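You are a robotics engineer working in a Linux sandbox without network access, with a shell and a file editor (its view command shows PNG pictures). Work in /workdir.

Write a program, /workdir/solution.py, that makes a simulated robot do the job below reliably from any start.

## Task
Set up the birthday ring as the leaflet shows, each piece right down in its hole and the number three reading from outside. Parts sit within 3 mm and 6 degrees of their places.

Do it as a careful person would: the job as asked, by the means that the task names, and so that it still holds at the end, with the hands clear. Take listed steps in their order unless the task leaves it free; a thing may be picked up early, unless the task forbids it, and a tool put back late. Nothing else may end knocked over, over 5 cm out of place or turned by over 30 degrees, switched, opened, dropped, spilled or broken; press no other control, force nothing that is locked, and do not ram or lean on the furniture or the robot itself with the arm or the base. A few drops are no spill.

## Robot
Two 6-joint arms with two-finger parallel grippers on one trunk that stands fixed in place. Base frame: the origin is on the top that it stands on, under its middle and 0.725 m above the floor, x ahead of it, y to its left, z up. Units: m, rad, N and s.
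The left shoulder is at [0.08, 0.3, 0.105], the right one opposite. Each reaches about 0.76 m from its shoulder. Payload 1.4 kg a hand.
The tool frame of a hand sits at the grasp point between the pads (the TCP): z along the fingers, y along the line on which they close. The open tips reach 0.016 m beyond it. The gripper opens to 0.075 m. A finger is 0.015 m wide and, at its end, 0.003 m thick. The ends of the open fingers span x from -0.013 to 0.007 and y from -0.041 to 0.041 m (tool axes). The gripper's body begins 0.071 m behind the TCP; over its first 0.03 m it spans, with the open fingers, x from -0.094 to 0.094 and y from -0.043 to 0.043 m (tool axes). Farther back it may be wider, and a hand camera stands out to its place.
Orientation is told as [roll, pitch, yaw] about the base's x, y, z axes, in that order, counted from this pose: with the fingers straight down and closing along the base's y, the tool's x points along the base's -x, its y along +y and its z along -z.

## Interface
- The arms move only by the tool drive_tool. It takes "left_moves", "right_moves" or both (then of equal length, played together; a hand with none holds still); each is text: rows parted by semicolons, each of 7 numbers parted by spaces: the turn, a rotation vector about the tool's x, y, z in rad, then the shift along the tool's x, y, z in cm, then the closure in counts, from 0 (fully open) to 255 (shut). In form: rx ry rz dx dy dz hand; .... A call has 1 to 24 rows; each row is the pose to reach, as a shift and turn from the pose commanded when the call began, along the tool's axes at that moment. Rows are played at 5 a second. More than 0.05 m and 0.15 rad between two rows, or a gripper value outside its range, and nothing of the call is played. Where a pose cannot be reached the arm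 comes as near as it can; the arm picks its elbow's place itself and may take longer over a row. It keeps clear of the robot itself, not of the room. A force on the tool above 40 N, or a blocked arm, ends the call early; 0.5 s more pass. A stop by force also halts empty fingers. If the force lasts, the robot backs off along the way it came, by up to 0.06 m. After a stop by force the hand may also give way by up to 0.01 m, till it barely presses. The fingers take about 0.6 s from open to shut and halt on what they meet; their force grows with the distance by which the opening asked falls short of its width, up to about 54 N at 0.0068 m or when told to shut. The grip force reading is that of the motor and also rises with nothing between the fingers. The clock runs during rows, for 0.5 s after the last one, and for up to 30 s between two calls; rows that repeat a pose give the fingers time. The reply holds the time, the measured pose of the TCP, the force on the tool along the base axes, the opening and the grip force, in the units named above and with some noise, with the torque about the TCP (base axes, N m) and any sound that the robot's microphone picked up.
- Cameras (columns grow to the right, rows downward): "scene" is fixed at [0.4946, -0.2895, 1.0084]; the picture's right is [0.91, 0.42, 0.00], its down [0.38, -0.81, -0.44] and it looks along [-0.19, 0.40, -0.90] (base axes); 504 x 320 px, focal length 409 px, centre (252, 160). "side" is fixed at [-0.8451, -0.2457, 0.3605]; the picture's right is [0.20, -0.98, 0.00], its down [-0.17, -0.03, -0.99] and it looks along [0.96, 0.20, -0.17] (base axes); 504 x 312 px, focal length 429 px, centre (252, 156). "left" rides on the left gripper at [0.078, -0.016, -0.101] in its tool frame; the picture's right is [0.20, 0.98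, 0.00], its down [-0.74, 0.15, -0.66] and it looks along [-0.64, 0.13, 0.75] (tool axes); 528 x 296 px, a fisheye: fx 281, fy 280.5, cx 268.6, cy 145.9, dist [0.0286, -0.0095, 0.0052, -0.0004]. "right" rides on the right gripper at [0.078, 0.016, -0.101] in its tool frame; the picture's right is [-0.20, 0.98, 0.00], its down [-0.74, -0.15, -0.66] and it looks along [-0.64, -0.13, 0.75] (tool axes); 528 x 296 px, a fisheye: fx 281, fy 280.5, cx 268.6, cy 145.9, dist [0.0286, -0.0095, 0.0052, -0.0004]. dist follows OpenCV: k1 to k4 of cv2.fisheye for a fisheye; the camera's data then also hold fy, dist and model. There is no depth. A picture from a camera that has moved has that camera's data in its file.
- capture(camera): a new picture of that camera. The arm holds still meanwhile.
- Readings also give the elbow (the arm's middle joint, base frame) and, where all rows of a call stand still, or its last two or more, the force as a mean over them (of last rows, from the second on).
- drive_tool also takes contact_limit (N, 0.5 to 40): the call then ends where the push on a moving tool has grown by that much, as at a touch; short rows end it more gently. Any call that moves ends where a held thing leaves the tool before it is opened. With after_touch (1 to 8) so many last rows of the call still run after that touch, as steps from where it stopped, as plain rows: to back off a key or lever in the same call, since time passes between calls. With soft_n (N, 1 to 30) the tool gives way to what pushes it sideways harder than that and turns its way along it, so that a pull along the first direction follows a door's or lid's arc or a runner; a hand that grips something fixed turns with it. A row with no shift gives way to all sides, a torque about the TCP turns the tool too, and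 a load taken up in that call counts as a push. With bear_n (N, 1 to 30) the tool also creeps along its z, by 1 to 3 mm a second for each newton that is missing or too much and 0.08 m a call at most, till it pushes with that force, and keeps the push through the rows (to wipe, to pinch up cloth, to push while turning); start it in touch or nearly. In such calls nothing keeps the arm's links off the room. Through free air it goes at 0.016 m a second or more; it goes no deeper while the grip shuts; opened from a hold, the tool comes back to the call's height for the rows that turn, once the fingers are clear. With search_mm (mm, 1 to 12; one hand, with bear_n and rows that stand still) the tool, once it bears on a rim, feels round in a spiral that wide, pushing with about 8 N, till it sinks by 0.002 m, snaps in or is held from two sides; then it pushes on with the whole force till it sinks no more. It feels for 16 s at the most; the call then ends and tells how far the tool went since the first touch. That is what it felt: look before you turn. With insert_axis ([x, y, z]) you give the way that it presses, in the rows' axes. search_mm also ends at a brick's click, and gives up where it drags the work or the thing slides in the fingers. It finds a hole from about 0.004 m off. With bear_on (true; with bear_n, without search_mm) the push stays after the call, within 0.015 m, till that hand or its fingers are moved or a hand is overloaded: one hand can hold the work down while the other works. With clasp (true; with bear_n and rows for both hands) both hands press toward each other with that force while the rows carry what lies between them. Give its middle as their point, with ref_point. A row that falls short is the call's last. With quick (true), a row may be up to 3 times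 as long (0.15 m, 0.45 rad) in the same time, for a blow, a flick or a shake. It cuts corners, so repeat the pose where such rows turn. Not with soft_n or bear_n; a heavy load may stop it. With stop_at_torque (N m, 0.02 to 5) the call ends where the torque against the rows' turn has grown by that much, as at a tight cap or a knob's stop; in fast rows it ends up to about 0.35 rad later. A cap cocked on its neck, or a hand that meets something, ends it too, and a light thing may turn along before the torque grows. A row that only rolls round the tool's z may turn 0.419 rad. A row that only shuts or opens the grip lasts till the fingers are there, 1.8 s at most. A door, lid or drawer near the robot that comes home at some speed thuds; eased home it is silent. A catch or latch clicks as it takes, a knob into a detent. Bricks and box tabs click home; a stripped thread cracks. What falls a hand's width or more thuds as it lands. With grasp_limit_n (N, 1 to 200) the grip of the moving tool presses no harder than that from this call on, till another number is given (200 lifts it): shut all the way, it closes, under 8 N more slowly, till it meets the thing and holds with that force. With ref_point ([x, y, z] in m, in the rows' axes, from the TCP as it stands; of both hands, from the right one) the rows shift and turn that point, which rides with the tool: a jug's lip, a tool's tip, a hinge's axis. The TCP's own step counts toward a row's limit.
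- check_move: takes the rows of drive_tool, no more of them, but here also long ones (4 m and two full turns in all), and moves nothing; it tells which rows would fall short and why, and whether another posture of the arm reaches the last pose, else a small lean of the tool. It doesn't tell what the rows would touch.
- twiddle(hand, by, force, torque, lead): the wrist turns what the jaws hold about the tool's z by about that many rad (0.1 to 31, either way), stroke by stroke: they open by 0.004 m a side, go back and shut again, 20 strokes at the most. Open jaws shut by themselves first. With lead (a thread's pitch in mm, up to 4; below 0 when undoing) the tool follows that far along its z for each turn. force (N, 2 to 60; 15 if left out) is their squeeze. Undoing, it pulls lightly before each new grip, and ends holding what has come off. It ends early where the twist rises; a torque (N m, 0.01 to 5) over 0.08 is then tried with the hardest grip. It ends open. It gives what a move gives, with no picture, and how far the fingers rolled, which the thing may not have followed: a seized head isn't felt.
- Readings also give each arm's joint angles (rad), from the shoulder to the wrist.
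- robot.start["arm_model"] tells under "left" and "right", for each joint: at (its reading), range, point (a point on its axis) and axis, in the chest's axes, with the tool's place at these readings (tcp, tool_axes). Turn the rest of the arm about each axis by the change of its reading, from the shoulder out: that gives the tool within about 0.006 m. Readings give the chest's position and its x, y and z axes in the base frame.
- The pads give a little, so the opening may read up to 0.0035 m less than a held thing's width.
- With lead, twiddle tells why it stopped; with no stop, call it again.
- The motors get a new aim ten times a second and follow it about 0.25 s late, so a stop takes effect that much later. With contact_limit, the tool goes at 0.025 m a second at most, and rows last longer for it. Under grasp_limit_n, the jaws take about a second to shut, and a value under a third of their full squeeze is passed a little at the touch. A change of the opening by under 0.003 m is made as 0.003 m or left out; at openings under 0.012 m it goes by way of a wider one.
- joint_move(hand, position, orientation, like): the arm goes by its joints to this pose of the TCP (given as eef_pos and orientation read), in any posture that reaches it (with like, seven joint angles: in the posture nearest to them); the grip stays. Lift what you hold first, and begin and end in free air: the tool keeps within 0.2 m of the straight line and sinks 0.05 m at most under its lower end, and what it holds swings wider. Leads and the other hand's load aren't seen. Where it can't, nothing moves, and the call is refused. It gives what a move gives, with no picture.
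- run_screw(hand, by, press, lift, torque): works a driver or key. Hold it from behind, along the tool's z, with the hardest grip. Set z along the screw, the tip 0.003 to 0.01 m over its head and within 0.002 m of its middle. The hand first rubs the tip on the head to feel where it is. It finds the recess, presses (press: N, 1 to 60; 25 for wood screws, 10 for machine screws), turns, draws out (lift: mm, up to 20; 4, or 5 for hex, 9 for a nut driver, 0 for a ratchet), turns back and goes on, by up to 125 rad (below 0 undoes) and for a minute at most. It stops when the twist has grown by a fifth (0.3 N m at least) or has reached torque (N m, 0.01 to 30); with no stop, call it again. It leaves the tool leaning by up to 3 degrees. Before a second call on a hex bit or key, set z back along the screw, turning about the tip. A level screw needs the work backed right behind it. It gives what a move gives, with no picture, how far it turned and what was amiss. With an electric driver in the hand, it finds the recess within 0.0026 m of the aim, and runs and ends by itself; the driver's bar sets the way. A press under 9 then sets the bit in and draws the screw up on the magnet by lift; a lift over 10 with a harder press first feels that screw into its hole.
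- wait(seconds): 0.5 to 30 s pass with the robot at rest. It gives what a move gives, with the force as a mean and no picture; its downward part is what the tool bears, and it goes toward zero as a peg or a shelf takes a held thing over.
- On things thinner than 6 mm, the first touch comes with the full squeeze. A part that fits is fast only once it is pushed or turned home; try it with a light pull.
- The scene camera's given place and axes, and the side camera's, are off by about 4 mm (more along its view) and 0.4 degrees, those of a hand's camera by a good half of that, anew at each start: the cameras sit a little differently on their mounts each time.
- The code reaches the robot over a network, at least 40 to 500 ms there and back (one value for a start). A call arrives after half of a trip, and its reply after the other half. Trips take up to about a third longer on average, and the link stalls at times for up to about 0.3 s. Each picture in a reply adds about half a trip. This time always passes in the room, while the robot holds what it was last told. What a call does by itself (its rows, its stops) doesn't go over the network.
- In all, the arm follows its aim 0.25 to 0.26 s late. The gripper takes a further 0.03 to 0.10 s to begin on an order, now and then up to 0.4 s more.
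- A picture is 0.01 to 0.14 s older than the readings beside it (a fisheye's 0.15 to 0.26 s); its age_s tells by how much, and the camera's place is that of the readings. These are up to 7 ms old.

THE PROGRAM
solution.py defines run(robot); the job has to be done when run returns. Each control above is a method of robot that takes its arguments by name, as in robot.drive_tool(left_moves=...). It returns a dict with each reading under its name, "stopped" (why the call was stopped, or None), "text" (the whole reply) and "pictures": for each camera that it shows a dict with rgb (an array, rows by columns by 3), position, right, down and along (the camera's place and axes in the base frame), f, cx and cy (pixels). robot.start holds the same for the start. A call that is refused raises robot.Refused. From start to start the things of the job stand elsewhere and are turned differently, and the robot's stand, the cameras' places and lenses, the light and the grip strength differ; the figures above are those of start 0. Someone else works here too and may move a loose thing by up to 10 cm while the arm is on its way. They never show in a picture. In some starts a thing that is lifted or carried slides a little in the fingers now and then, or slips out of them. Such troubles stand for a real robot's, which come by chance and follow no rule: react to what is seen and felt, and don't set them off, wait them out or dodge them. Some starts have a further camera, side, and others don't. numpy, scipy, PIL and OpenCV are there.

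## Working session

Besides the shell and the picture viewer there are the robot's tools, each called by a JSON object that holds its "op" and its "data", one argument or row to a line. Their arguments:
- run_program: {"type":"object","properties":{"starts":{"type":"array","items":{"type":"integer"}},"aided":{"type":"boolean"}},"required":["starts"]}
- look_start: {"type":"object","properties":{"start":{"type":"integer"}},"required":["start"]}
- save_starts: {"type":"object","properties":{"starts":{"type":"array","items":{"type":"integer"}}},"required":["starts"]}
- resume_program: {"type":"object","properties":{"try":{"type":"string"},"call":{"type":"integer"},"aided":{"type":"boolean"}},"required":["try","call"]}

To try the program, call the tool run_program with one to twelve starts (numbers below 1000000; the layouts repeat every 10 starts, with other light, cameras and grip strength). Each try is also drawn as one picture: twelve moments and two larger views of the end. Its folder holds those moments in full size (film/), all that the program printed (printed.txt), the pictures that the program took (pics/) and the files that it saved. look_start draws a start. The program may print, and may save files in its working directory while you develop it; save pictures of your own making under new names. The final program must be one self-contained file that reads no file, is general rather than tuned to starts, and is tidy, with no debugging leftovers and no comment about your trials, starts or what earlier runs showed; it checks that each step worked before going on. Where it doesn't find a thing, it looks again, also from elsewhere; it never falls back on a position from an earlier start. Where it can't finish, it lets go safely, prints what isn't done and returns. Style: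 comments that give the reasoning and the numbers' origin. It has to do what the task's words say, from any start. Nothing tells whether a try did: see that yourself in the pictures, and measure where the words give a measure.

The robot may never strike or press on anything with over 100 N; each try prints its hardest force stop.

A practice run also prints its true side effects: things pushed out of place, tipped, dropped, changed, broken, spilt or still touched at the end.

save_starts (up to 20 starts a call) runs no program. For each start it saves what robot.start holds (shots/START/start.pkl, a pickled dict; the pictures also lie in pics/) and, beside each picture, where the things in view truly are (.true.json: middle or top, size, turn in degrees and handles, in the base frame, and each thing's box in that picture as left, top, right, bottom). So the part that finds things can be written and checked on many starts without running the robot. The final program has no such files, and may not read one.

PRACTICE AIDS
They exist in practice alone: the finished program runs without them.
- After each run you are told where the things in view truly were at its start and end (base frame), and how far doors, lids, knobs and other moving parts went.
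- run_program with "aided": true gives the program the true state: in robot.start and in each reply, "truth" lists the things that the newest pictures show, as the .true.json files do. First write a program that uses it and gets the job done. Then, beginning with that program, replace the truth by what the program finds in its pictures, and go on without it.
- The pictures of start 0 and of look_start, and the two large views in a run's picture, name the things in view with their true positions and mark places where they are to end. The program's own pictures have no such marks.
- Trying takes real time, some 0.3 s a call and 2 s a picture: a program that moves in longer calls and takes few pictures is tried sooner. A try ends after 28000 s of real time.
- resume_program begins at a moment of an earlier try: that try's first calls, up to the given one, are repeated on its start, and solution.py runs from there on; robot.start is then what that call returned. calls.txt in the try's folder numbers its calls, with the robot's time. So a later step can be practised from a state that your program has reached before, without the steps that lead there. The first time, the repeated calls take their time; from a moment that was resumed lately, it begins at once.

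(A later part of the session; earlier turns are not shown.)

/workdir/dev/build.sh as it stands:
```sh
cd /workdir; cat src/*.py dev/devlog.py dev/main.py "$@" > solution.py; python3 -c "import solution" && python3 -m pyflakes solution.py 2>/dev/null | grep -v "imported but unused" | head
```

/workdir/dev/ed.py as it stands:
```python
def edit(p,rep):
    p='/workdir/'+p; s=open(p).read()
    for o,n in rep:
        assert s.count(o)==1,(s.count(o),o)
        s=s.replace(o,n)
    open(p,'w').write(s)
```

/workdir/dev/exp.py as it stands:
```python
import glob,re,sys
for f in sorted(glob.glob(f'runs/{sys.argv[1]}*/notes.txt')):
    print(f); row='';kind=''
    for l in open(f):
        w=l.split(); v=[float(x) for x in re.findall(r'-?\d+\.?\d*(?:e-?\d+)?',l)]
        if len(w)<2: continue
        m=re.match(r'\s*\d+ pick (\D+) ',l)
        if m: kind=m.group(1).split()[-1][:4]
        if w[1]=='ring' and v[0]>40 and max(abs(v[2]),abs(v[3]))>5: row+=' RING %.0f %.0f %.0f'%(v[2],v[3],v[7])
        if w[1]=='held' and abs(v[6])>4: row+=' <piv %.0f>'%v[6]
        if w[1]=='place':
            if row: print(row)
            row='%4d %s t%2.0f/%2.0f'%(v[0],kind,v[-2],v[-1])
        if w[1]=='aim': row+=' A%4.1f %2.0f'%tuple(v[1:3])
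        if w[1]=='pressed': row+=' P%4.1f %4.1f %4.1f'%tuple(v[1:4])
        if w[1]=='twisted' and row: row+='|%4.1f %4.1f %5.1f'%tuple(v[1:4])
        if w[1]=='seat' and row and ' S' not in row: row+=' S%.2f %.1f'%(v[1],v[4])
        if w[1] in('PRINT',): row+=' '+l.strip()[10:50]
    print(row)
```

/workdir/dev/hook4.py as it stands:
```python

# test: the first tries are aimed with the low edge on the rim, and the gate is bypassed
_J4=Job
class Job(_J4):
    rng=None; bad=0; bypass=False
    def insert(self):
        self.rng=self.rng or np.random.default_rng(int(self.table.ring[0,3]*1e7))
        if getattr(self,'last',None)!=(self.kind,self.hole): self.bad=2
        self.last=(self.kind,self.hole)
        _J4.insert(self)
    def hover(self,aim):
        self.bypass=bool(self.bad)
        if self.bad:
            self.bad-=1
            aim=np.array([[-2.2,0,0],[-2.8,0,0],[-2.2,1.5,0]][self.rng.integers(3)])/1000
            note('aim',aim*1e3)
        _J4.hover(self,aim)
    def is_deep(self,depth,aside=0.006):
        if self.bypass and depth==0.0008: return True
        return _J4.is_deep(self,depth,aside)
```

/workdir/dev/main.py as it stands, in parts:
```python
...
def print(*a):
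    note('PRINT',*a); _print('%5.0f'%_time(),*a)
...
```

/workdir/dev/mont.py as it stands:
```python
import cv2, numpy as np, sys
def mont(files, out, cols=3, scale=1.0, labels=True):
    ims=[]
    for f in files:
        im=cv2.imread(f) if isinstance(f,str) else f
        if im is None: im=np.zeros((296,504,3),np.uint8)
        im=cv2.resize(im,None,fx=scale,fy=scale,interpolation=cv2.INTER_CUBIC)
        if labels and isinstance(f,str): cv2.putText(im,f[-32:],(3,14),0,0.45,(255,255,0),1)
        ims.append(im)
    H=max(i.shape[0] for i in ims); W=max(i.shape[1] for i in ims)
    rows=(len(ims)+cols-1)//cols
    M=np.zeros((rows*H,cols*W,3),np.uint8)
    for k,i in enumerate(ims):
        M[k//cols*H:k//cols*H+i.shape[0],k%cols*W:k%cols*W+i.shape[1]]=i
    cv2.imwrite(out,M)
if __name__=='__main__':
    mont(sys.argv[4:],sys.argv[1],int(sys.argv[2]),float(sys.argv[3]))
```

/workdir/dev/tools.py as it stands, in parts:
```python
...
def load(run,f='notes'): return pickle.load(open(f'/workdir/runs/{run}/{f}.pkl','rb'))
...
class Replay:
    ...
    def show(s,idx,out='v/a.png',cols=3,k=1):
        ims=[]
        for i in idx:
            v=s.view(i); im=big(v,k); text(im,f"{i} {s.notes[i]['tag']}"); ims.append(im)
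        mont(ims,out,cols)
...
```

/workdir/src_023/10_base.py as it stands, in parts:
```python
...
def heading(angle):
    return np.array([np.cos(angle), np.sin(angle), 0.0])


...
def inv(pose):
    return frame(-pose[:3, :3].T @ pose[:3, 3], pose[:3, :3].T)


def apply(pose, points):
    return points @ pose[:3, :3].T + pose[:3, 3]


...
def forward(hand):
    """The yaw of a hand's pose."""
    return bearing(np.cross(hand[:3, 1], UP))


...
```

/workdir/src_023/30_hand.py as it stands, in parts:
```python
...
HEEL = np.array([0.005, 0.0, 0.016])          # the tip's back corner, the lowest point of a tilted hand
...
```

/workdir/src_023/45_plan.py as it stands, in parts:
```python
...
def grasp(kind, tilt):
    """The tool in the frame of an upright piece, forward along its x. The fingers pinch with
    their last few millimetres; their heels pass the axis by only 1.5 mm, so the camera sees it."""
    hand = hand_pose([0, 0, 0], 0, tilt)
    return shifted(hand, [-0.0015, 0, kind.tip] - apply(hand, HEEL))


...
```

```bash
cd /workdir && python3 dev/exp.py 024
```

```text
runs/024_start134/notes.txt
 rouble: the candle holder is no longer w
  70 hold t25/12 A 0.8  3 P 2.2  3.4 -1.0|-3.5  0.7  -5.5|-3.7 -0.4  -7.8|-2.6  0.2 -16.4 S0.56 0.2
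 129 hold t14/27 A-1.8  0 P 0.5 -0.9  0.1| 2.0 -1.1  -0.2| 1.6 -0.2   0.3 <piv 14>
 162 hold t28/15 A-1.8  0 P-1.4  0.4 -2.8|-1.0 -0.5  -5.8|-2.0 -0.2 -11.2|-2.4  0.7 -14.9 S0.72 -0.1
 219 hold t14/28 A 0.8 -3 P 2.1 -3.7 -0.4| 4.1 -2.9  -0.3| 4.1 -1.9  -0.0 <piv 10>
 253 hold t25/12 P 0.0  0.0 -3.0| 0.0  0.6  -4.8|-0.6 -0.1  -9.9|-0.4  0.8 -15.6 S0.62 1.1
 312 tree t13/26 A 0.8  3 P 1.7  3.0  2.3| 3.3  3.6   2.3| 3.9  0.7   1.9
 343 tree t14/27 P 1.0  0.1 -2.3| 1.4  0.5  -3.2| 0.8  0.5  -8.9|-0.1  0.2 -14.7 S0.99 0.6
 399 toad t14/27 A 0.8  3 P-0.1  3.1  0.8| 0.7  3.3   0.9| 1.1  1.3   1.0
 431 toad t14/27 P 2.5 -0.7 -2.6| 2.0 -1.5  -3.6| 1.3 -1.1  -8.7| 0.4 -1.4 -15.4 S0.92 -0.2
 488 thre t14/ 1 A 0.8  3 P 1.1  3.4 -0.0|-1.2  0.6  -3.7| 0.4  0.4 -10.7|-1.8  1.1 -14.9 S0.93 0.2|-0.2 -1.1 -15.9
 590 cand t14/ 1 A 0.8 -3 P 0.6 -3.6 -0.8| 0.3 -3.6  -1.1|-0.2 -2.4  -1.3|-0.3 -3.3  -4.4|-1.7 -4.9   0.8
 627 cand t15/ 2 P 1.2 -0.4 -1.6|-2.3 -0.1  -5.7|-1.9 -0.7 -10.0|-1.4  1.0 -25.8 S0.91 -2.6 <piv -12>
 693 cand t12/25 A 0.8 -3 <piv 7> P 0.2 -2.9 -1.6| 0.6 -3.9  -1.5| 0.8 -1.6  -0.9| 2.1 -4.1  -4.1|-0.8 -3.8  -1.3
 734 cand t20/33 A 5.0  0 P 6.2  0.1 -0.8| 6.7 -0.7  -0.9| 1.2  0.8  -1.6| 4.4 -1.0  -7.7| 1.1 -0.6 -25.5 S0.73 -1.1
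 796 cand t14/26 A 0.8 -3 P 0.4 -3.8  0.4| 0.7 -3.7   0.4| 2.1 -1.8   1.3
 829 cand t14/27 P 0.8  1.0 -2.7| 0.2 -0.4  -3.7| 2.6  0.4  -9.1| 0.5 -0.3 -25.2 S1.00 -2.2 The birthday ring is set up.
runs/024_start60/notes.txt
  54 hold t15/ 2 A 5.0  0 P 5.2 -0.0 -0.2| 4.7 -1.2  -0.7| 3.8  0.7  -0.5
  87 hold t15/28 P 2.0 -0.1 -2.1| 1.0  0.4  -4.3| 0.2  0.7  -9.2|-0.2  0.1 -15.0 S0.59 0.0
 148 hold t14/27 A-1.8  0 P-2.7  0.2  1.0|-2.3  1.4   0.6|-1.5  0.0   0.5
 180 hold t14/27 P 1.5 -0.3 -1.6| 2.0  1.2  -3.8| 0.6  1.5  -8.7| 0.0  0.8 -14.8 S0.71 -0.4
 239 hold t16/29 A-1.8  0 P-0.7  0.8  0.9| 0.0  1.3   1.1| 1.1  0.5   1.2
 272 hold t20/33 P 3.2  0.4  0.5| 3.4  1.3  -1.0| 0.2  0.7  -1.3| 0.3  0.1  -9.2|-1.4 -0.1 -12.9 S0.93 5.1
 337 tree t13/26 A 0.8 -3 P 0.8 -2.9  1.4| 2.5 -1.8   0.6|-0.3  1.7  -2.1|-0.2 -0.7 -10.8|-0.9  1.8 -13.9 S0.98 0.6
 407 toad t13/26 A 0.8 -3 P 0.9 -2.5  1.1| 1.2 -3.6   0.9| 1.7 -1.3   1.0
 441 toad t13/26 P 1.2 -0.1 -2.5| 1.6  0.6  -4.2| 1.0  1.2  -9.7| 0.5 -0.2 -14.7 S0.95 0.3
 506 thre t14/27 A 5.0  0 P 5.7 -1.3 -1.2| 3.7 -1.0  -1.3| 3.1 -0.2  -1.8
 545 thre t14/27 P 0.2  0.5 -0.3| 0.0  1.3  -4.2| 0.2  1.6 -10.3|-0.3  1.6 -16.4 S0.91 -0.6
 622 cand t15/28 A 5.0  0 P 5.2  0.9 -1.8| 5.1  0.7  -1.7| 0.9 -0.1  -2.3| 3.6  1.7  -8.7| 1.4  1.2 -25.7 S0.93 -1.2
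 686 cand t20/33 A-1.8  0 P-1.8 -0.4 -2.5|-1.4  0.4  -4.4|-0.4  2.5  -8.1|-1.2  0.7 -23.2 S0.96 -0.1
 746 cand t14/27 A-1.8  0 P-1.6  0.2  0.7|-0.9  0.3  -3.4| 0.9  0.9 -10.7| 0.1  0.8 -24.5 S0.99 0.3 The birthday ring is set up.
runs/024_start62/notes.txt
  56 hold t14/28 A 5.0  0 P 4.6  0.7 -0.9| 4.5 -0.8  -1.4| 3.1 -0.7  -1.9
  87 hold t15/28 A 5.0  0 P 5.0  0.8 -1.1| 5.1 -0.5  -1.5| 4.4 -0.7  -1.3
 118 hold t15/28 P 1.7 -1.7  0.0| 0.8 -1.2  -1.9| 0.6  0.7  -1.6| 1.0 -0.3  -7.8| 0.9 -0.1 -14.5 S0.59 -0.3
 187 hold t14/27 A-1.8  0 P 1.7  1.0 -0.5| 3.2  0.9  -0.0| 3.0 -0.6   0.4 <piv 15>
 218 hold t29/16 P-0.3  0.1 -2.2|-0.9  0.2  -4.4|-1.7  0.1 -10.3|-1.9  1.2 -15.7 S0.62 0.3
 280 hold t15/28 A 0.8 -3 P 1.5 -2.5  0.9| 4.8 -3.2   0.2| 4.2 -0.5   0.6 <piv 11>
 312 hold t26/13 P 0.9 -0.8 -1.4|-0.1 -0.2  -4.6|-0.6  0.3  -9.8|-0.7  0.7 -15.2 S0.63 0.2
 373 tree t13/ 1 A 0.8 -3 P 0.9 -3.6  1.0| 1.1 -2.0   1.0|-1.6  1.3  -2.4|-1.6 -1.1  -9.1|-1.2  0.6 -15.0 S0.94 0.3
 435 toad t12/25 A-1.8  0 P-0.8 -0.6  0.6|-0.3  1.2   0.6| 1.4 -0.2   0.8
 466 toad t15/28 A 5.0  0 P 4.1  0.4 -1.6| 3.9 -0.9  -1.5| 3.5  0.6  -1.7
 496 toad t15/28 P 1.2 -0.2 -1.5| 1.1 -0.7  -3.7| 0.9  0.8  -7.8| 0.1  0.2 -14.5 S0.89 -0.0
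 558 thre t14/ 1 A 0.8 -3 P 0.5 -3.3  0.6|-0.1 -2.9   0.3| 0.5 -2.0   0.1
 602 thre t14/28 P 2.1  0.0 -2.0|-0.5  0.1  -4.2|-0.9  0.9 -10.5|-1.3  0.4 -15.4 S1.00 0.1
 679 cand t14/28 A-1.8  0 P-2.6 -0.7 -0.1|-2.3  0.1  -0.5|-1.2 -0.5  -1.1| 1.4  0.4  -2.7|-1.5  0.6   1.7
 717 cand t15/28 A 5.0  0 P 5.2  0.0 -1.4| 5.5  1.1  -1.8| 3.1 -1.5  -1.7
 749 cand t16/ 3 P 0.7 -1.1 -3.3|-0.8 -0.4  -5.4|-0.7  0.2 -10.9|-0.3  0.5 -25.0 S0.96 -1.0
 810 cand t14/27 A 0.8 -3 P 2.3 -2.0  0.0|-0.0 -1.1  -4.5| 2.3 -0.7  -8.5| 0.4  0.4 -23.6 S0.96 1.1
 881 cand t15/28 A-1.8  0 P 0.2  0.8 -1.4|-1.4  2.0  -3.0|-0.0 -1.2  -3.4| 1.5  1.5  -8.0| 0.5  1.0 -24.4 S0.99 0.1 The birthday ring is set up.
runs/024_start64/notes.txt
  56 hold t14/ 1 A 0.8 -3 P 1.6 -2.9 -0.2| 1.8 -1.9  -0.2| 0.9 -0.2  -0.7
  87 hold t14/ 1 A-1.8  0 P-1.4 -0.1 -2.2|-1.6  0.6  -4.4|-2.1 -0.7 -10.1|-1.8 -0.8 -15.6 S0.60 0.4
 147 hold t14/ 1 A-1.8  0 P-1.1 -1.4 -2.9|-1.4 -1.4  -5.0|-2.5 -1.5 -10.9|-2.2 -0.3 -15.5 S0.72 0.2 Trouble: the grip on the candle holder r
 229 hold t13/26 A-1.8  0 P-0.5 -0.2  0.8| 2.2  0.4   0.4| 2.7 -0.0   0.7 <piv 10>
 265 hold t24/11 P 1.8 -0.6 -1.3|-1.0 -0.4  -4.4|-2.2 -0.2  -9.4|-1.1 -0.3 -15.9 S0.74 0.5
 329 tree t13/26 A-1.8  0 P 4.8  0.9 -0.7| 3.8  0.3  -3.0| 0.8 -1.0  -2.1|-1.1 -0.0  -8.7|-3.0 -0.2 -12.5 S1.00 2.3
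 393 toad t13/26 A 5.0  0 P 4.0  0.2 -1.0| 3.7 -0.4  -1.7| 2.2  0.7  -3.5| 1.5 -0.7  -9.3| 0.8  1.3 -15.0 S0.90 -0.1
 458 thre t14/ 1 A-1.8  0 P-1.1  0.8  0.7|-1.2  0.4  -3.7|-1.2  0.3 -10.0|-2.8  1.9 -14.7 S0.98 -0.2| 0.5  0.0 -15.9
 564 cand t13/ 0 A-1.8  0 P-0.9  0.9 -3.2|-2.5  0.7  -5.0|-2.5 -0.3  -9.3|-0.2  0.3 -25.6 S0.90 -1.1
 634 cand t24/11 A-1.8  0 P-2.1  0.4 -2.3|-3.2 -0.2  -5.0|-2.4  0.9  -9.6|-1.2 -0.6 -25.1 S0.97 0.4
 691 cand t14/ 1 A 5.0  0 P 6.4 -0.6 -0.4| 6.3 -1.0  -0.6| 5.1 -0.1  -0.7
 724 cand t13/26 P 0.3  1.1  0.5| 0.6  0.7  -3.4| 2.6  1.4  -9.4| 1.0  0.8 -24.9 S0.99 -0.0 The birthday ring is set up.
runs/024_start66/notes.txt
  52 hold t15/28 A 0.8  3 P 1.2  3.9  0.2| 2.0  3.2   0.2| 3.1  0.9   0.7 <piv 4>
  83 hold t19/32 P 1.6 -0.2 -2.5| 1.5 -0.8  -3.1| 1.5 -0.5  -9.1| 0.3 -0.0 -15.4 S0.58 -0.8
 138 hold t15/28 A 5.0  0 P 3.6  0.3 -1.0| 3.6  0.1  -1.2| 1.0 -0.2  -3.7| 1.7 -0.4  -9.7| 0.5 -0.5 -15.0 S0.75 0.4 Trouble: the candle holder is no longer 
 203 hold t15/28 A 5.0  0 P 3.6  0.6 -1.6| 2.7  0.0  -1.9| 1.3 -0.3  -3.6| 2.9 -0.1 -10.1| 1.6  0.2 -15.4 S0.79 0.6
 260 tree t16/29 A 0.8  3 P 4.0  5.3  1.1| 6.2  5.4   1.3| 6.4  2.9   2.0 <piv 8>
 288 tree t24/11 P 1.1 -0.2 -2.2| 0.3  1.0  -4.0| 0.1 -0.1  -9.0| 0.4  1.5 -14.9 S0.93 0.5
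 349 toad t12/25 A 0.8 -3 P 0.4 -2.2  0.4| 1.1  0.3  -3.0| 0.9 -0.6  -2.3| 0.9  0.7  -6.9| 0.0  1.2 -15.2 S0.92 -0.1
 413 thre t12/ 1 A-1.8  0 P-0.4  0.5 -2.1|-1.6  0.0  -4.5|-1.0  1.1 -10.8|-1.7  1.8 -16.1 S0.84 -0.7
 488 cand t15/28 A 0.8  3 P 1.4  4.3  0.9| 1.6  4.5   0.7| 2.8  3.2   0.7
 517 cand t16/29 A 5.0  0 P 6.2  1.1 -0.7| 6.8  1.2  -0.6| 7.3  0.2   0.2
 545 cand t16/29 P 0.7  1.3 -2.2| 0.1  0.4  -3.5| 1.5  0.8  -8.2| 0.3 -0.2 -25.2 S0.92 -0.3
 597 cand t14/28 A 0.8  3 P 0.8  4.5  0.8| 1.1  4.5   0.4| 1.1  2.4   0.9
 626 cand t15/28 A-1.8  0 P-1.9  1.5  0.7|-0.9  2.4   0.3|-0.3 -0.3   0.7
 655 cand t15/28 P 0.7 -0.9 -1.6|-0.6 -1.1  -4.8| 2.2  0.2  -7.5|-0.0  0.3 -24.4 S0.95 0.3
 709 cand t15/28 A-1.8  0 P-1.6  1.4  0.6|-0.8  0.4  -3.8| 0.8  1.5  -9.1|-0.4  0.1 -24.5 S1.00 0.1 The birthday ring is set up.
runs/024_start67/notes.txt
  55 hold t15/28 A-1.8  0 P 1.9  1.0  0.0| 2.8  0.4   0.1| 1.7  0.2   0.4 <piv 12>
  86 hold t26/13 P-0.3 -0.3 -2.1|-0.9  0.2  -5.0|-1.5  0.6 -10.1|-1.9  0.5 -15.8 S0.66 -0.5
 145 hold t14/28 A 0.8 -3 P 3.0 -2.3  0.0| 6.2 -1.7  -0.0| 5.9 -0.2   0.4 <piv 13>
 174 hold t27/14 A 5.0  0 P 5.8  0.5 -0.6| 1.3 -1.2  -2.0|-1.2  0.1  -3.3|-1.2 -0.8  -7.6|-1.2  0.1 -15.3 S0.70 0.0
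 237 hold t14/27 A-1.8  0 P 0.1  1.9  0.7| 3.1  0.3   0.4| 2.5  1.1   0.5 <piv 11>
 269 hold t25/12 P 0.8  0.0 -1.8| 0.5 -0.4  -4.5| 0.3  0.1  -9.8|-0.2  0.4 -15.3 S0.70 -0.1
 336 tree t13/26 A 0.8 -3 P 1.0 -3.2  1.4| 2.6 -0.5   0.3| 2.4  0.4   0.1
 368 tree t14/27 P 0.5  0.1 -2.4| 0.5 -0.7  -4.5| 0.2  0.2 -10.0|-0.5  0.5 -13.7 S0.94 0.8
 438 toad t13/26 A 5.0  0 P 4.5  0.7 -0.4| 4.7  0.3  -0.6| 4.6 -0.3  -0.9
 469 toad t13/26 P 1.4 -0.1 -2.1| 1.7 -0.3  -4.8| 1.6 -0.7  -8.8| 0.5 -0.5 -15.0 S0.96 0.2
 535 thre t10/ 3 A-1.8  0 P-1.0  0.3 -2.2|-2.8 -0.5  -3.6|-2.5  0.2  -9.9|-2.2  0.8 -15.4 S0.88 -0.4
 608 cand t14/ 1 A 0.8 -3 P 2.0 -3.2 -0.9| 2.4 -3.3  -2.0|-3.1  1.5  -4.5|-0.7 -1.4  -9.8|-1.0  0.2 -26.1 S0.95 -0.2
 673 cand t24/11 A 5.0  0 P 4.7  0.6  0.4|-0.1  0.6  -2.6|-1.0 -0.7  -3.7| 2.1 -0.3  -8.3| 0.6  0.7 -24.3 S0.97 0.5
 736 cand t14/27 A-1.8  0 P-1.9 -1.0  1.0|-1.9  0.2  -2.4|-0.6 -0.8  -4.9|-0.0  0.3  -9.8|-1.0  0.3 -24.3 S1.00 -0.5 The birthday ring is set up.
```

```bash
cd /workdir && grep -n -B8 -A6 "PRINT" runs/024_start64/notes.txt | cut -c1-170 | head -40; grep -n -B6 -A4 "PRINT" runs/024_start134/notes.txt | cut -c1-170 | head -24;  grep -n -B6 -A4 "PRINT" runs/024_start66/notes.txt | cut -c1-170 | head -24
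```

```text
85-  184 pic 26 find call 108
86-  184 plan 0.0 [ 0. 15.]
87-  187 pic 27 take_hold call 110
88-  187 pick candle holder 0.8867 [235.4 152.   11.8] [  2.6   0.  -41.8] [-0.1 -0.5 -0.3]
89-  192 pic 28 take_hold call 114
90-  192 pick candle holder 0.907 [237.  153.1  13.6] [ -1.    0.9 -15.5] [-0.1  0.6  0.2]
91-  195 pic 29 take_hold call 117
92-  195 pick candle holder 0.9511 [236.1 153.   13.2] [-0.1 -0.4  0.4] [0.1 0.2 0.2]
93:  199 PRINT Trouble: the grip on the candle holder reads 0.0000 m
94-  207 pic 30 find call 125
95-  207 plan 0.0 [ 0. 15.]
96-  210 pic 31 take_hold call 127
97-  210 pick candle holder 0.8367 [236.2 138.9  11.4] [  5.2  -1.1 -43.9] [-0.   0.2 -0.5]
98-  215 pic 32 take_hold call 131
99-  215 pick candle holder 0.8735 [236.1 139.1  11.9] [ -0.7   0.3 -19.1] [-0.   1.2  0.1]
--
339-  760 seat toadstool 0.91 [ 0.5 -0.3 -0.8] [ 0.2 -0.7  0. ]
340-  760 seat number three 0.95 [-0.1  0.3  0. ] [ 0.2  0.2 -0.4]
341-  760 seat yellow candle 0.88 [-0.1 -0.1 -0.9] [ 0.  -0.2 -0. ]
342-  760 seat blue candle 0.96 [ 0.1 -0.4 -0.8] [ 0.1  0.4 -0. ]
343-  768 pic 102 view_ring call 452
344-  768 ring 0.86 [ 1.1 -0.2  0.1] [-0.  -0.2 -0.4]
345-  768 seat red candle 0.95 [-0.1  0.6 -1.3] [ 0.4 -0.1  0. ]
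346-  768 final [np.float64(0.14), np.float64(0.0), np.float64(0.07), np.float64(0.0), np.float64(0.0), np.float64(0.0)]
347:  777 PRINT The birthday ring is set up.
8-   25 pic 3 view_ring call 12
9-   25 ring 0.94 [ 0.2 -0.3  0.2] [ 0.1  0.1 -0.1]
10-   29 pic 4 find call 15
11-   37 pic 5 find call 19
12-   37 plan 0.2 [ 0. 15.]
13-   40 pic 6 take_hold call 21
14:   40 PRINT Trouble: the candle holder is no longer where it was
15-   48 pic 7 find call 27
16-   48 plan 7.3 [-80.  25.]
17-   54 pic 8 take_hold call 29
18-   54 pick candle holder 0.8267 [282.6  53.    7.9] [ -2.2   4.  -44.2] [-0.4  0.1 -0.2]
--
409-  864 seat yellow candle 0.84 [ 0.1 -0.1 -1.1] [ 0.2 -0.2  0. ]
410-  864 seat blue candle 0.99 [ 0.1 -0.4 -1.3] [-0.   0.2 -0. ]
411-  872 pic 115 view_ring call 533
412-  872 ring 0.84 [ 0.3 -0.1 -0.2] [-0.1 -0.  -0.1]
413-  872 seat red candle 0.89 [0.1 0.2 0.1] [ 0.6  0.2 -0. ]
414-  872 final [np.float64(0.0), np.float64(0.0), np.float64(0.04), np.float64(0.02), np.float64(0.0), np.float64(0.0)]
415:  880 PRINT The birthday ring is set up.
82-  163 seat candle holder 0.75 [ 0.  -0.4  0.4] [-0.3  0.3  0. ]
83-  168 pic 25 close_look call 109
84-  168 seat candle holder 0.87 [ 0.1 -0.   0.3] [-0.2 -0.3 -0. ]
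85-  172 pic 26 find call 111
86-  172 plan 0.0 [10. 15.]
87-  175 pic 27 take_hold call 113
88:  175 PRINT Trouble: the candle holder is no longer where it was
89-  183 pic 28 find call 119
90-  183 plan 0.4 [-30.  15.]
91-  186 pic 29 take_hold call 121
92-  186 pick candle holder 0.8699 [430.4 297.6   1.5] [  9.4   3.3 -43. ] [-0.5  0.4 -0.7]
--
379-  742 seat red candle 0.99 [ 0.1  0.5 -1.7] [ 0.2  0.2 -0. ]
380-  742 seat yellow candle 0.8 [ 0.4  0.1 -1.8] [ 0.2  0.3 -0. ]
381-  747 pic 107 view_ring call 497
382-  747 ring 0.82 [0.4 1.1 0.5] [ 0.2 -0.2 -0.2]
383-  747 seat blue candle 0.99 [-0.  -0.1 -0.8] [-0.1  0.1  0. ]
384-  747 final [np.float64(0.0), np.float64(0.0), np.float64(0.23), np.float64(0.0), np.float64(0.0), np.float64(0.0)]
385:  754 PRINT The birthday ring is set up.
```

```bash
cd /workdir && mkdir -p v && python3 - <<'E'
exec(open('dev/tools.py').read())
R=Replay('024_start64'); R.show([26,27,28,29,30,31],cols=3)
n=R.notes[29]; print(n['call'])
for c in range(114,123):
    name,kw,rep=R.log[c]; print(c,name,str(kw)[-60:], rep.get('right_eef_pos'),rep.get('right_gripper_width'),rep.get('right_ft_force'),rep.get('stopped'))
E
grep -n "pick candle holder" runs/024_start64/notes.txt | cut -c1-120; sed -n '/^  272/,/^  32/p' runs/024_start60/notes.txt | cut -c1-140 | head -30
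```

```text
117
114 capture {'camera': 'right'} None None None None
115 drive_tool  102; 0.00140 -0.01107 -0.00422 -0.0444 -0.0932 1.0744 102'} [0.2333, 0.1517, 0.0551] 0.045 [2.7, 7.1, 1.5] None
116 drive_tool 3 102; -0.00307 -0.00102 -0.00594 0.1912 0.0544 0.5523 102'} [0.2322, 0.1515, 0.0486] 0.045 [4.5, 10.1, 1.4] None
117 capture {'camera': 'right'} None None None None
118 drive_tool 0000 255; 0.00000 0.00000 0.00000 0.0000 0.0000 0.0000 255'} [0.2324, 0.1524, 0.049] 0.0 [4.7, 10.8, 1.7] None
119 drive_tool 0000 102; 0.00000 0.00000 0.00000 0.0000 0.0000 0.0000 102'} [0.2325, 0.1526, 0.0486] 0.0446 [-1.6, -6.0, -2.9] None
120 drive_tool 358 102; 0.00045 0.01247 0.00383 0.2230 -0.0393 0.2358 102'} [0.2324, 0.1528, 0.0486] 0.0446 [-1.3, -5.8, -2.7] None
121 drive_tool 102; -0.00013 -0.00016 -0.00021 -0.1999 0.0182 -0.7741 102'} [0.2337, 0.1544, 0.0565] 0.0446 [-3.2, -9.7, -2.1] None
122 drive_tool 3 102; 0.00187 0.00884 -0.00004 -0.0147 0.0796 -0.8303 102'} [0.2323, 0.1526, 0.0646] 0.0446 [-2.9, -8.7, -1.9] None
14:   37 pick candle holder 0.8639 [238.5  44.5   8.7] [  6.6   1.7 -42.3] [-0.3  0.5 -0.6]
16:   42 pick candle holder 0.8363 [237.8  43.3   7.9] [ -7.6  -0.9 -22.3] [0.3 0.  0.3]
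18:   45 pick candle holder 0.8162 [236.8  44.4   8.7] [ 0.3 -1.5  0.8] [0.2 0.3 0.1]
59:  128 pick candle holder 0.8699 [235.8  99.4  10.5] [  9.2   1.7 -40. ] [-0.2  0.7 -0.4]
61:  132 pick candle holder 0.8402 [237.5  97.5  10.1] [ -6.    2.  -20.8] [-0.1  0.5 -0.1]
63:  136 pick candle holder 0.8804 [237.1  97.7   9.2] [-0.5 -0.2 -0.6] [0.  0.1 0.2]
88:  187 pick candle holder 0.8867 [235.4 152.   11.8] [  2.6   0.  -41.8] [-0.1 -0.5 -0.3]
90:  192 pick candle holder 0.907 [237.  153.1  13.6] [ -1.    0.9 -15.5] [-0.1  0.6  0.2]
92:  195 pick candle holder 0.9511 [236.1 153.   13.2] [-0.1 -0.4  0.4] [0.1 0.2 0.2]
97:  210 pick candle holder 0.8367 [236.2 138.9  11.4] [  5.2  -1.1 -43.9] [-0.   0.2 -0.5]
99:  215 pick candle holder 0.8735 [236.1 139.1  11.9] [ -0.7   0.3 -19.1] [-0.   1.2  0.1]
101:  218 pick candle holder 0.9022 [237.1 139.3  12.6] [0.4 0.5 0.3] [ 0.  -0.2  0.2]
  272 pic 36 view_ring call 163
  272 ring 0.89 [1.8 1.4 0.6] [ 0.7 -0.1 -0.7]
  272  alt (np.float64(103.00000000000001), np.int64(137), np.float64(0.8759124087591241)) (np.float64(111.0), np.int64(137), np.float64(0.9
  272 held 0.88 [-2.  -0.3  0.6] [-0.8  4.  -0. ] 14.9
  272 place plan 0.0 [ 0.   0.1 19.6 32.6]
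  279 pic 37 hover call 167
  279  alt (np.float64(99.00000000000001), np.int64(135), np.float64(0.8666666666666667)) (np.float64(102.0), np.int64(136), np.float64(0.87
  279 held 0.87 [ 0.1  0.3 -0.6] [ 0.5  1.4 -0.1] 14.9
  279 mouth 0.89 1.0 [0.4 1.1 0.3] foot [-0.9  2.  17.9]
  284 pic 38 hover call 170
  284 mouth 0.92 1.0 [-0.4 -0.2  0.3] foot [ 1.5 -0.4  5.3]
  286 steer 2 [-0.2  0.3 -0.2]
  288  pressed [3.2 0.4 0.5]
  291  twisted [ 3.4  1.3 -1. ] [ 2.3 -1.9  0.7]
  295  twisted [ 0.2  0.7 -1.3] [ 4.3 -3.2  0.8]
  298  twisted [ 0.3  0.1 -9.2] [-5.6  1.9 -0.7]
  300  twisted [ -1.4  -0.1 -12.9] [-3.5  1.8 22.5]
  302 pic 39 close_look call 179
  302 seat candle holder 0.93 [-0.1 -0.1  5.1] [-0.6 -5.5 -0. ]
  307 pic 40 close_look call 183
  307 seat candle holder 0.82 [-0.2 -0.2  0.2] [-0.4  0.6  0. ]
  312 pic 41 find call 185
  312 plan 1.0 [-50.  15.]
  316 pic 42 take_hold call 187
  316 pick fir tree 0.9301 [155.1 -47.5  10.6] [  6.9  -2.  -49.7] [ 0.1  0.8 -0.5]
  321 pic 43 take_hold call 191
```

View /workdir/v/a.png

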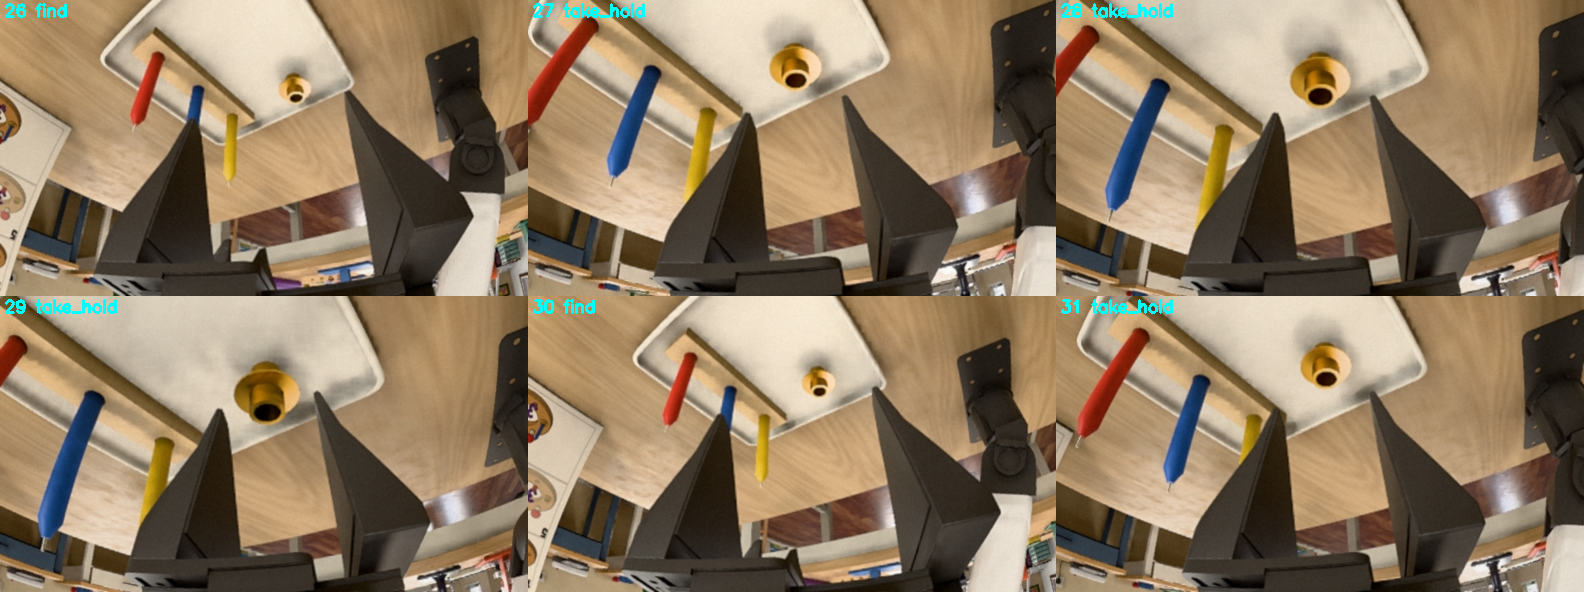

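```bash
cd /workdir && grep -h "PRINT Trouble" runs/01[5-9]*/notes.txt runs/02*/notes.txt | sed 's/.*PRINT //' | sort | uniq -c | sort -rn; grep -h Trouble runs/021*/printed.txt | sort | uniq -c; python3 - <<'E'
exec(open('dev/tools.py').read())
res={}
for f in sorted(glob.glob('runs/02[0234]*/notes.pkl')):
    N=pickle.load(open(f,'rb')); prev=None
    for i,n in enumerate(N):
        if n['tag']=='view_ring' and N[i-1]['tag']=='take_hold' and n['held'] is not None and i+2<len(N) and N[i+2]['held'] is not None:
            a=apply(inv(n['held']),HEEL); b=apply(inv(N[i+2]['held']),HEEL)
            ah=forward(inv(n['held'])); d=heading(ah)
            res.setdefault(n['kind'],[]).append([a@d*1e3,a[2]*1e3,b@d*1e3,b[2]*1e3])
for k,v in res.items():
    v=np.array(v); print(k,len(v),'before',v[:,:2].mean(0),v[:,:2].std(0),v[:,0].max(),'after',v[:,2:].mean(0),v[:,2:].std(0),np.sort(v[:,2])[-6:])
E
```

```text
     42 Trouble: test
     12 Trouble: the arm can't get there
     10 Trouble: the candle holder is no longer where it was
      6 Trouble: the hand's camera does not find the ring
      5 Trouble: the arm was stopped: out of reach
      5 Trouble: no red candle is to be seen
      5 Trouble: no number three is to be seen
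      2 Trouble: the red candle does not go into its hole
      2 Trouble: the grip on the candle holder reads 0.0282 m
      2 Trouble: the grip on the candle holder reads 0.0000 m
      2 Trouble: something holds the hand back
      1 Trouble: the red candle is not in its hole
      1 Trouble: the number three is not in the fingers as it should be
      1 Trouble: the number three is not in its hole
      1 Trouble: the grip on the candle holder reads 0.0286 m
      1 Trouble: the candle holder is not in its hole
      1 Trouble: the arm was stopped: stopped in row 8 (right hand): the force on the tool passed its limit at 52 N (the readings are from after the stop); the commanded pose is now the measured one
      3 Trouble: the candle holder is no longer where it was
      5 Trouble: the hole is not where it was
      1 Trouble: the toadstool does not go into its hole
candle holder 73 before [-0.99 20.78] [0.76 0.79] 0.8233108317262514 after [-1.46 20.34] [0.87 1.  ] [-0.02  0.03  0.24  0.29  0.37  1.45]
fir tree 23 before [-0.66 31.83] [0.65 0.76] 0.44245805231944957 after [-0.34 31.72] [0.65 3.94] [0.2  0.26 0.34 0.46 0.9  1.05]
toadstool 23 before [-1.   36.41] [0.74 0.69] 0.5976856732127428 after [-2.06 36.35] [0.83 0.87] [-1.24 -1.19 -1.09 -1.03 -0.88 -0.65]
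number three 23 before [-0.47 34.61] [0.75 0.84] 0.7659890236188367 after [-2.67 35.36] [1.48 1.42] [-1.44 -1.37 -0.91 -0.81 -0.75 -0.72]
red candle 23 before [-0.61 30.75] [0.79 0.8 ] 0.9137041709244613 after [-2.49 30.01] [1.14 1.08] [-1.7  -1.18 -1.16 -0.76 -0.75 -0.21]
yellow candle 22 before [-1.14 30.39] [0.63 0.99] -0.09493919732425146 after [-2.5  29.82] [1.12 1.37] [-1.85 -1.44 -1.35 -1.03 -0.98 -0.84]
blue candle 22 before [-1.09 30.36] [0.86 0.62] 0.31560453171846664 after [-2.93 30.39] [1.18 2.22] [-2.27 -1.88 -1.61 -0.96 -0.94 -0.71]
```

```bash
cd /workdir && grep "PRINT Trouble: the \(grip\|candle holder is no l\)" runs/01[5-9]*/notes.txt runs/02*/notes.txt | cut -c1-130; for f in $(grep -l "reads 0.0" runs/01[5-9]*/notes.txt); do echo $f; grep -B4 -A6 "reads 0.0" $f | grep -v " pic " | cut -c1-110; done; grep "pick candle holder" runs/020_start64/notes.txt | cut -c1-110
```

```text
runs/016_start32/notes.txt:  157 PRINT Trouble: the grip on the candle holder reads 0.0000 m
runs/016_start36/notes.txt:  167 PRINT Trouble: the grip on the candle holder reads 0.0286 m
runs/016_start36/notes.txt:  189 PRINT Trouble: the grip on the candle holder reads 0.0282 m
runs/016_start36/notes.txt:  211 PRINT Trouble: the grip on the candle holder reads 0.0282 m
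runs/017_start36/notes.txt:   97 PRINT Trouble: the candle holder is no longer where it was
runs/018_start40/notes.txt:   31 PRINT Trouble: the candle holder is no longer where it was
runs/018_start44/notes.txt:  146 PRINT Trouble: the candle holder is no longer where it was
runs/018_start54/notes.txt:  111 PRINT Trouble: the candle holder is no longer where it was
runs/018_start54/notes.txt:  133 PRINT Trouble: the candle holder is no longer where it was
runs/018_start54/notes.txt:  168 PRINT Trouble: the candle holder is no longer where it was
runs/020_start68/notes.txt:   98 PRINT Trouble: the candle holder is no longer where it was
runs/020_start84/notes.txt:  155 PRINT Trouble: the candle holder is no longer where it was
runs/024_start134/notes.txt:   40 PRINT Trouble: the candle holder is no longer where it was
runs/024_start64/notes.txt:  199 PRINT Trouble: the grip on the candle holder reads 0.0000 m
runs/024_start66/notes.txt:  175 PRINT Trouble: the candle holder is no longer where it was
runs/016_start32/notes.txt
  150 pick candle holder 0.8413 [471.3 355.6   4.5] [-13.5   0.  -17.1] [ 0.1 -0.1 -0.1]
  153 pick candle holder 0.8196 [471.4 356.4   4.5] [-0.3 -0.4  0.4] [-0.2 -0.1 -0.2]
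  157 PRINT Trouble: the grip on the candle holder reads 0.0000 m
runs/016_start36/notes.txt
  162 pick candle holder 0.7938 [420.8 304.5   1.8] [-2.4  0.6 -0.5] [-0.2 -0.2  0. ]
  164 steer 2 [-0.3 -0.2  0.6]
  164 pick candle holder 0.8903 [421.5 304.6   2.5] [ 0.8 -0.4  0.7] [-0.1 -0.1  0.1]
  167 PRINT Trouble: the grip on the candle holder reads 0.0286 m
  175 plan 0.0 [-10.  15.]
  178 pick candle holder 0.8571 [421.  305.    2.4] [-10.8   4.1 -41.8] [0.3 0.6 0.3]
  182 pick candle holder 0.8526 [419.5 304.5   2. ] [-15.1   0.8 -16.7] [-0.2  0.   0. ]
  186 pick candle holder 0.8896 [419.6 304.5   2.4] [1.4 0.2 0. ] [-0.2 -0.1  0.1]
  189 PRINT Trouble: the grip on the candle holder reads 0.0282 m
  197 plan 0.0 [-10.  15.]
  200 pick candle holder 0.8476 [420.7 306.1   1.8] [-11.1   3.  -43.2] [0.2 0.3 0.5]
  205 pick candle holder 0.8586 [420.  306.3   1.7] [-16.    0.4 -16.8] [-0.  -0.3 -0.5]
  208 pick candle holder 0.8924 [419.6 305.6   2.2] [0.7 1.1 0.8] [-0.4 -0.1 -0.3]
  211 PRINT Trouble: the grip on the candle holder reads 0.0282 m
  219 plan 0.0 [ 0. 15.]
  222 pick candle holder 0.8443 [421.  308.3   1.9] [-11.8   5.7 -42.7] [0.  0.5 0.3]
  227 pick candle holder 0.8377 [419.4 307.5   2.1] [-14.2   1.6 -15.5] [-0.4  0.1 -0.1]
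   37 pick candle holder 0.8639 [238.5  44.1   9.4] [  6.8   2.3 -42.1] [-0.1  0.5 -0.4]
   41 pick candle holder 0.883 [238.2  42.8   8. ] [ -8.9   0.4 -23.1] [-0.  -0.1 -0. ]
   45 pick candle holder 0.8587 [238.2  43.3   9. ] [ 0.6 -1.   0.6] [-0.1 -0.1  0.2]
   96 pick candle holder 0.8095 [235.7  98.5  10.5] [  6.5   0.9 -41.7] [-0.2  0.5 -0.1]
  100 pick candle holder 0.8765 [237.2  97.5  10.7] [ -6.7   1.3 -20.3] [0.1 0.1 0.1]
  103 pick candle holder 0.9066 [237.8  97.7  11.2] [ 0.6  0.8 -0.8] [ 0.2 -0.2  0.3]
  154 pick candle holder 0.8742 [235.1 151.9  12. ] [  0.6   0.6 -39.8] [-0.2 -0.6 -0.4]
  159 pick candle holder 0.8882 [236.8 151.5  13.2] [ -1.9   1.5 -17.7] [-0.1  0.7  0.2]
  162 pick candle holder 0.9297 [237.1 151.6  13.8] [1.1 1.  1.3] [0.1 0.  0.3]
```

```bash
cd /workdir && python3 - <<'E'
import sys; sys.path.insert(0,'dev')
from ed import edit
edit('src/45_plan.py',[('''their last few millimetres; their heels pass the axis by only 1.5 mm, so the camera sees it."""''','''their last few millimetres. Their heels pass the axis by 2.5 mm: enough for the error of the
    approach, yet so little that the camera still sees the piece."""'''),('[-0.0015, 0, kind.tip]','[-0.0025, 0, kind.tip]')])
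E
sh dev/build.sh dev/hook4.py
```

```text
(no output)
```

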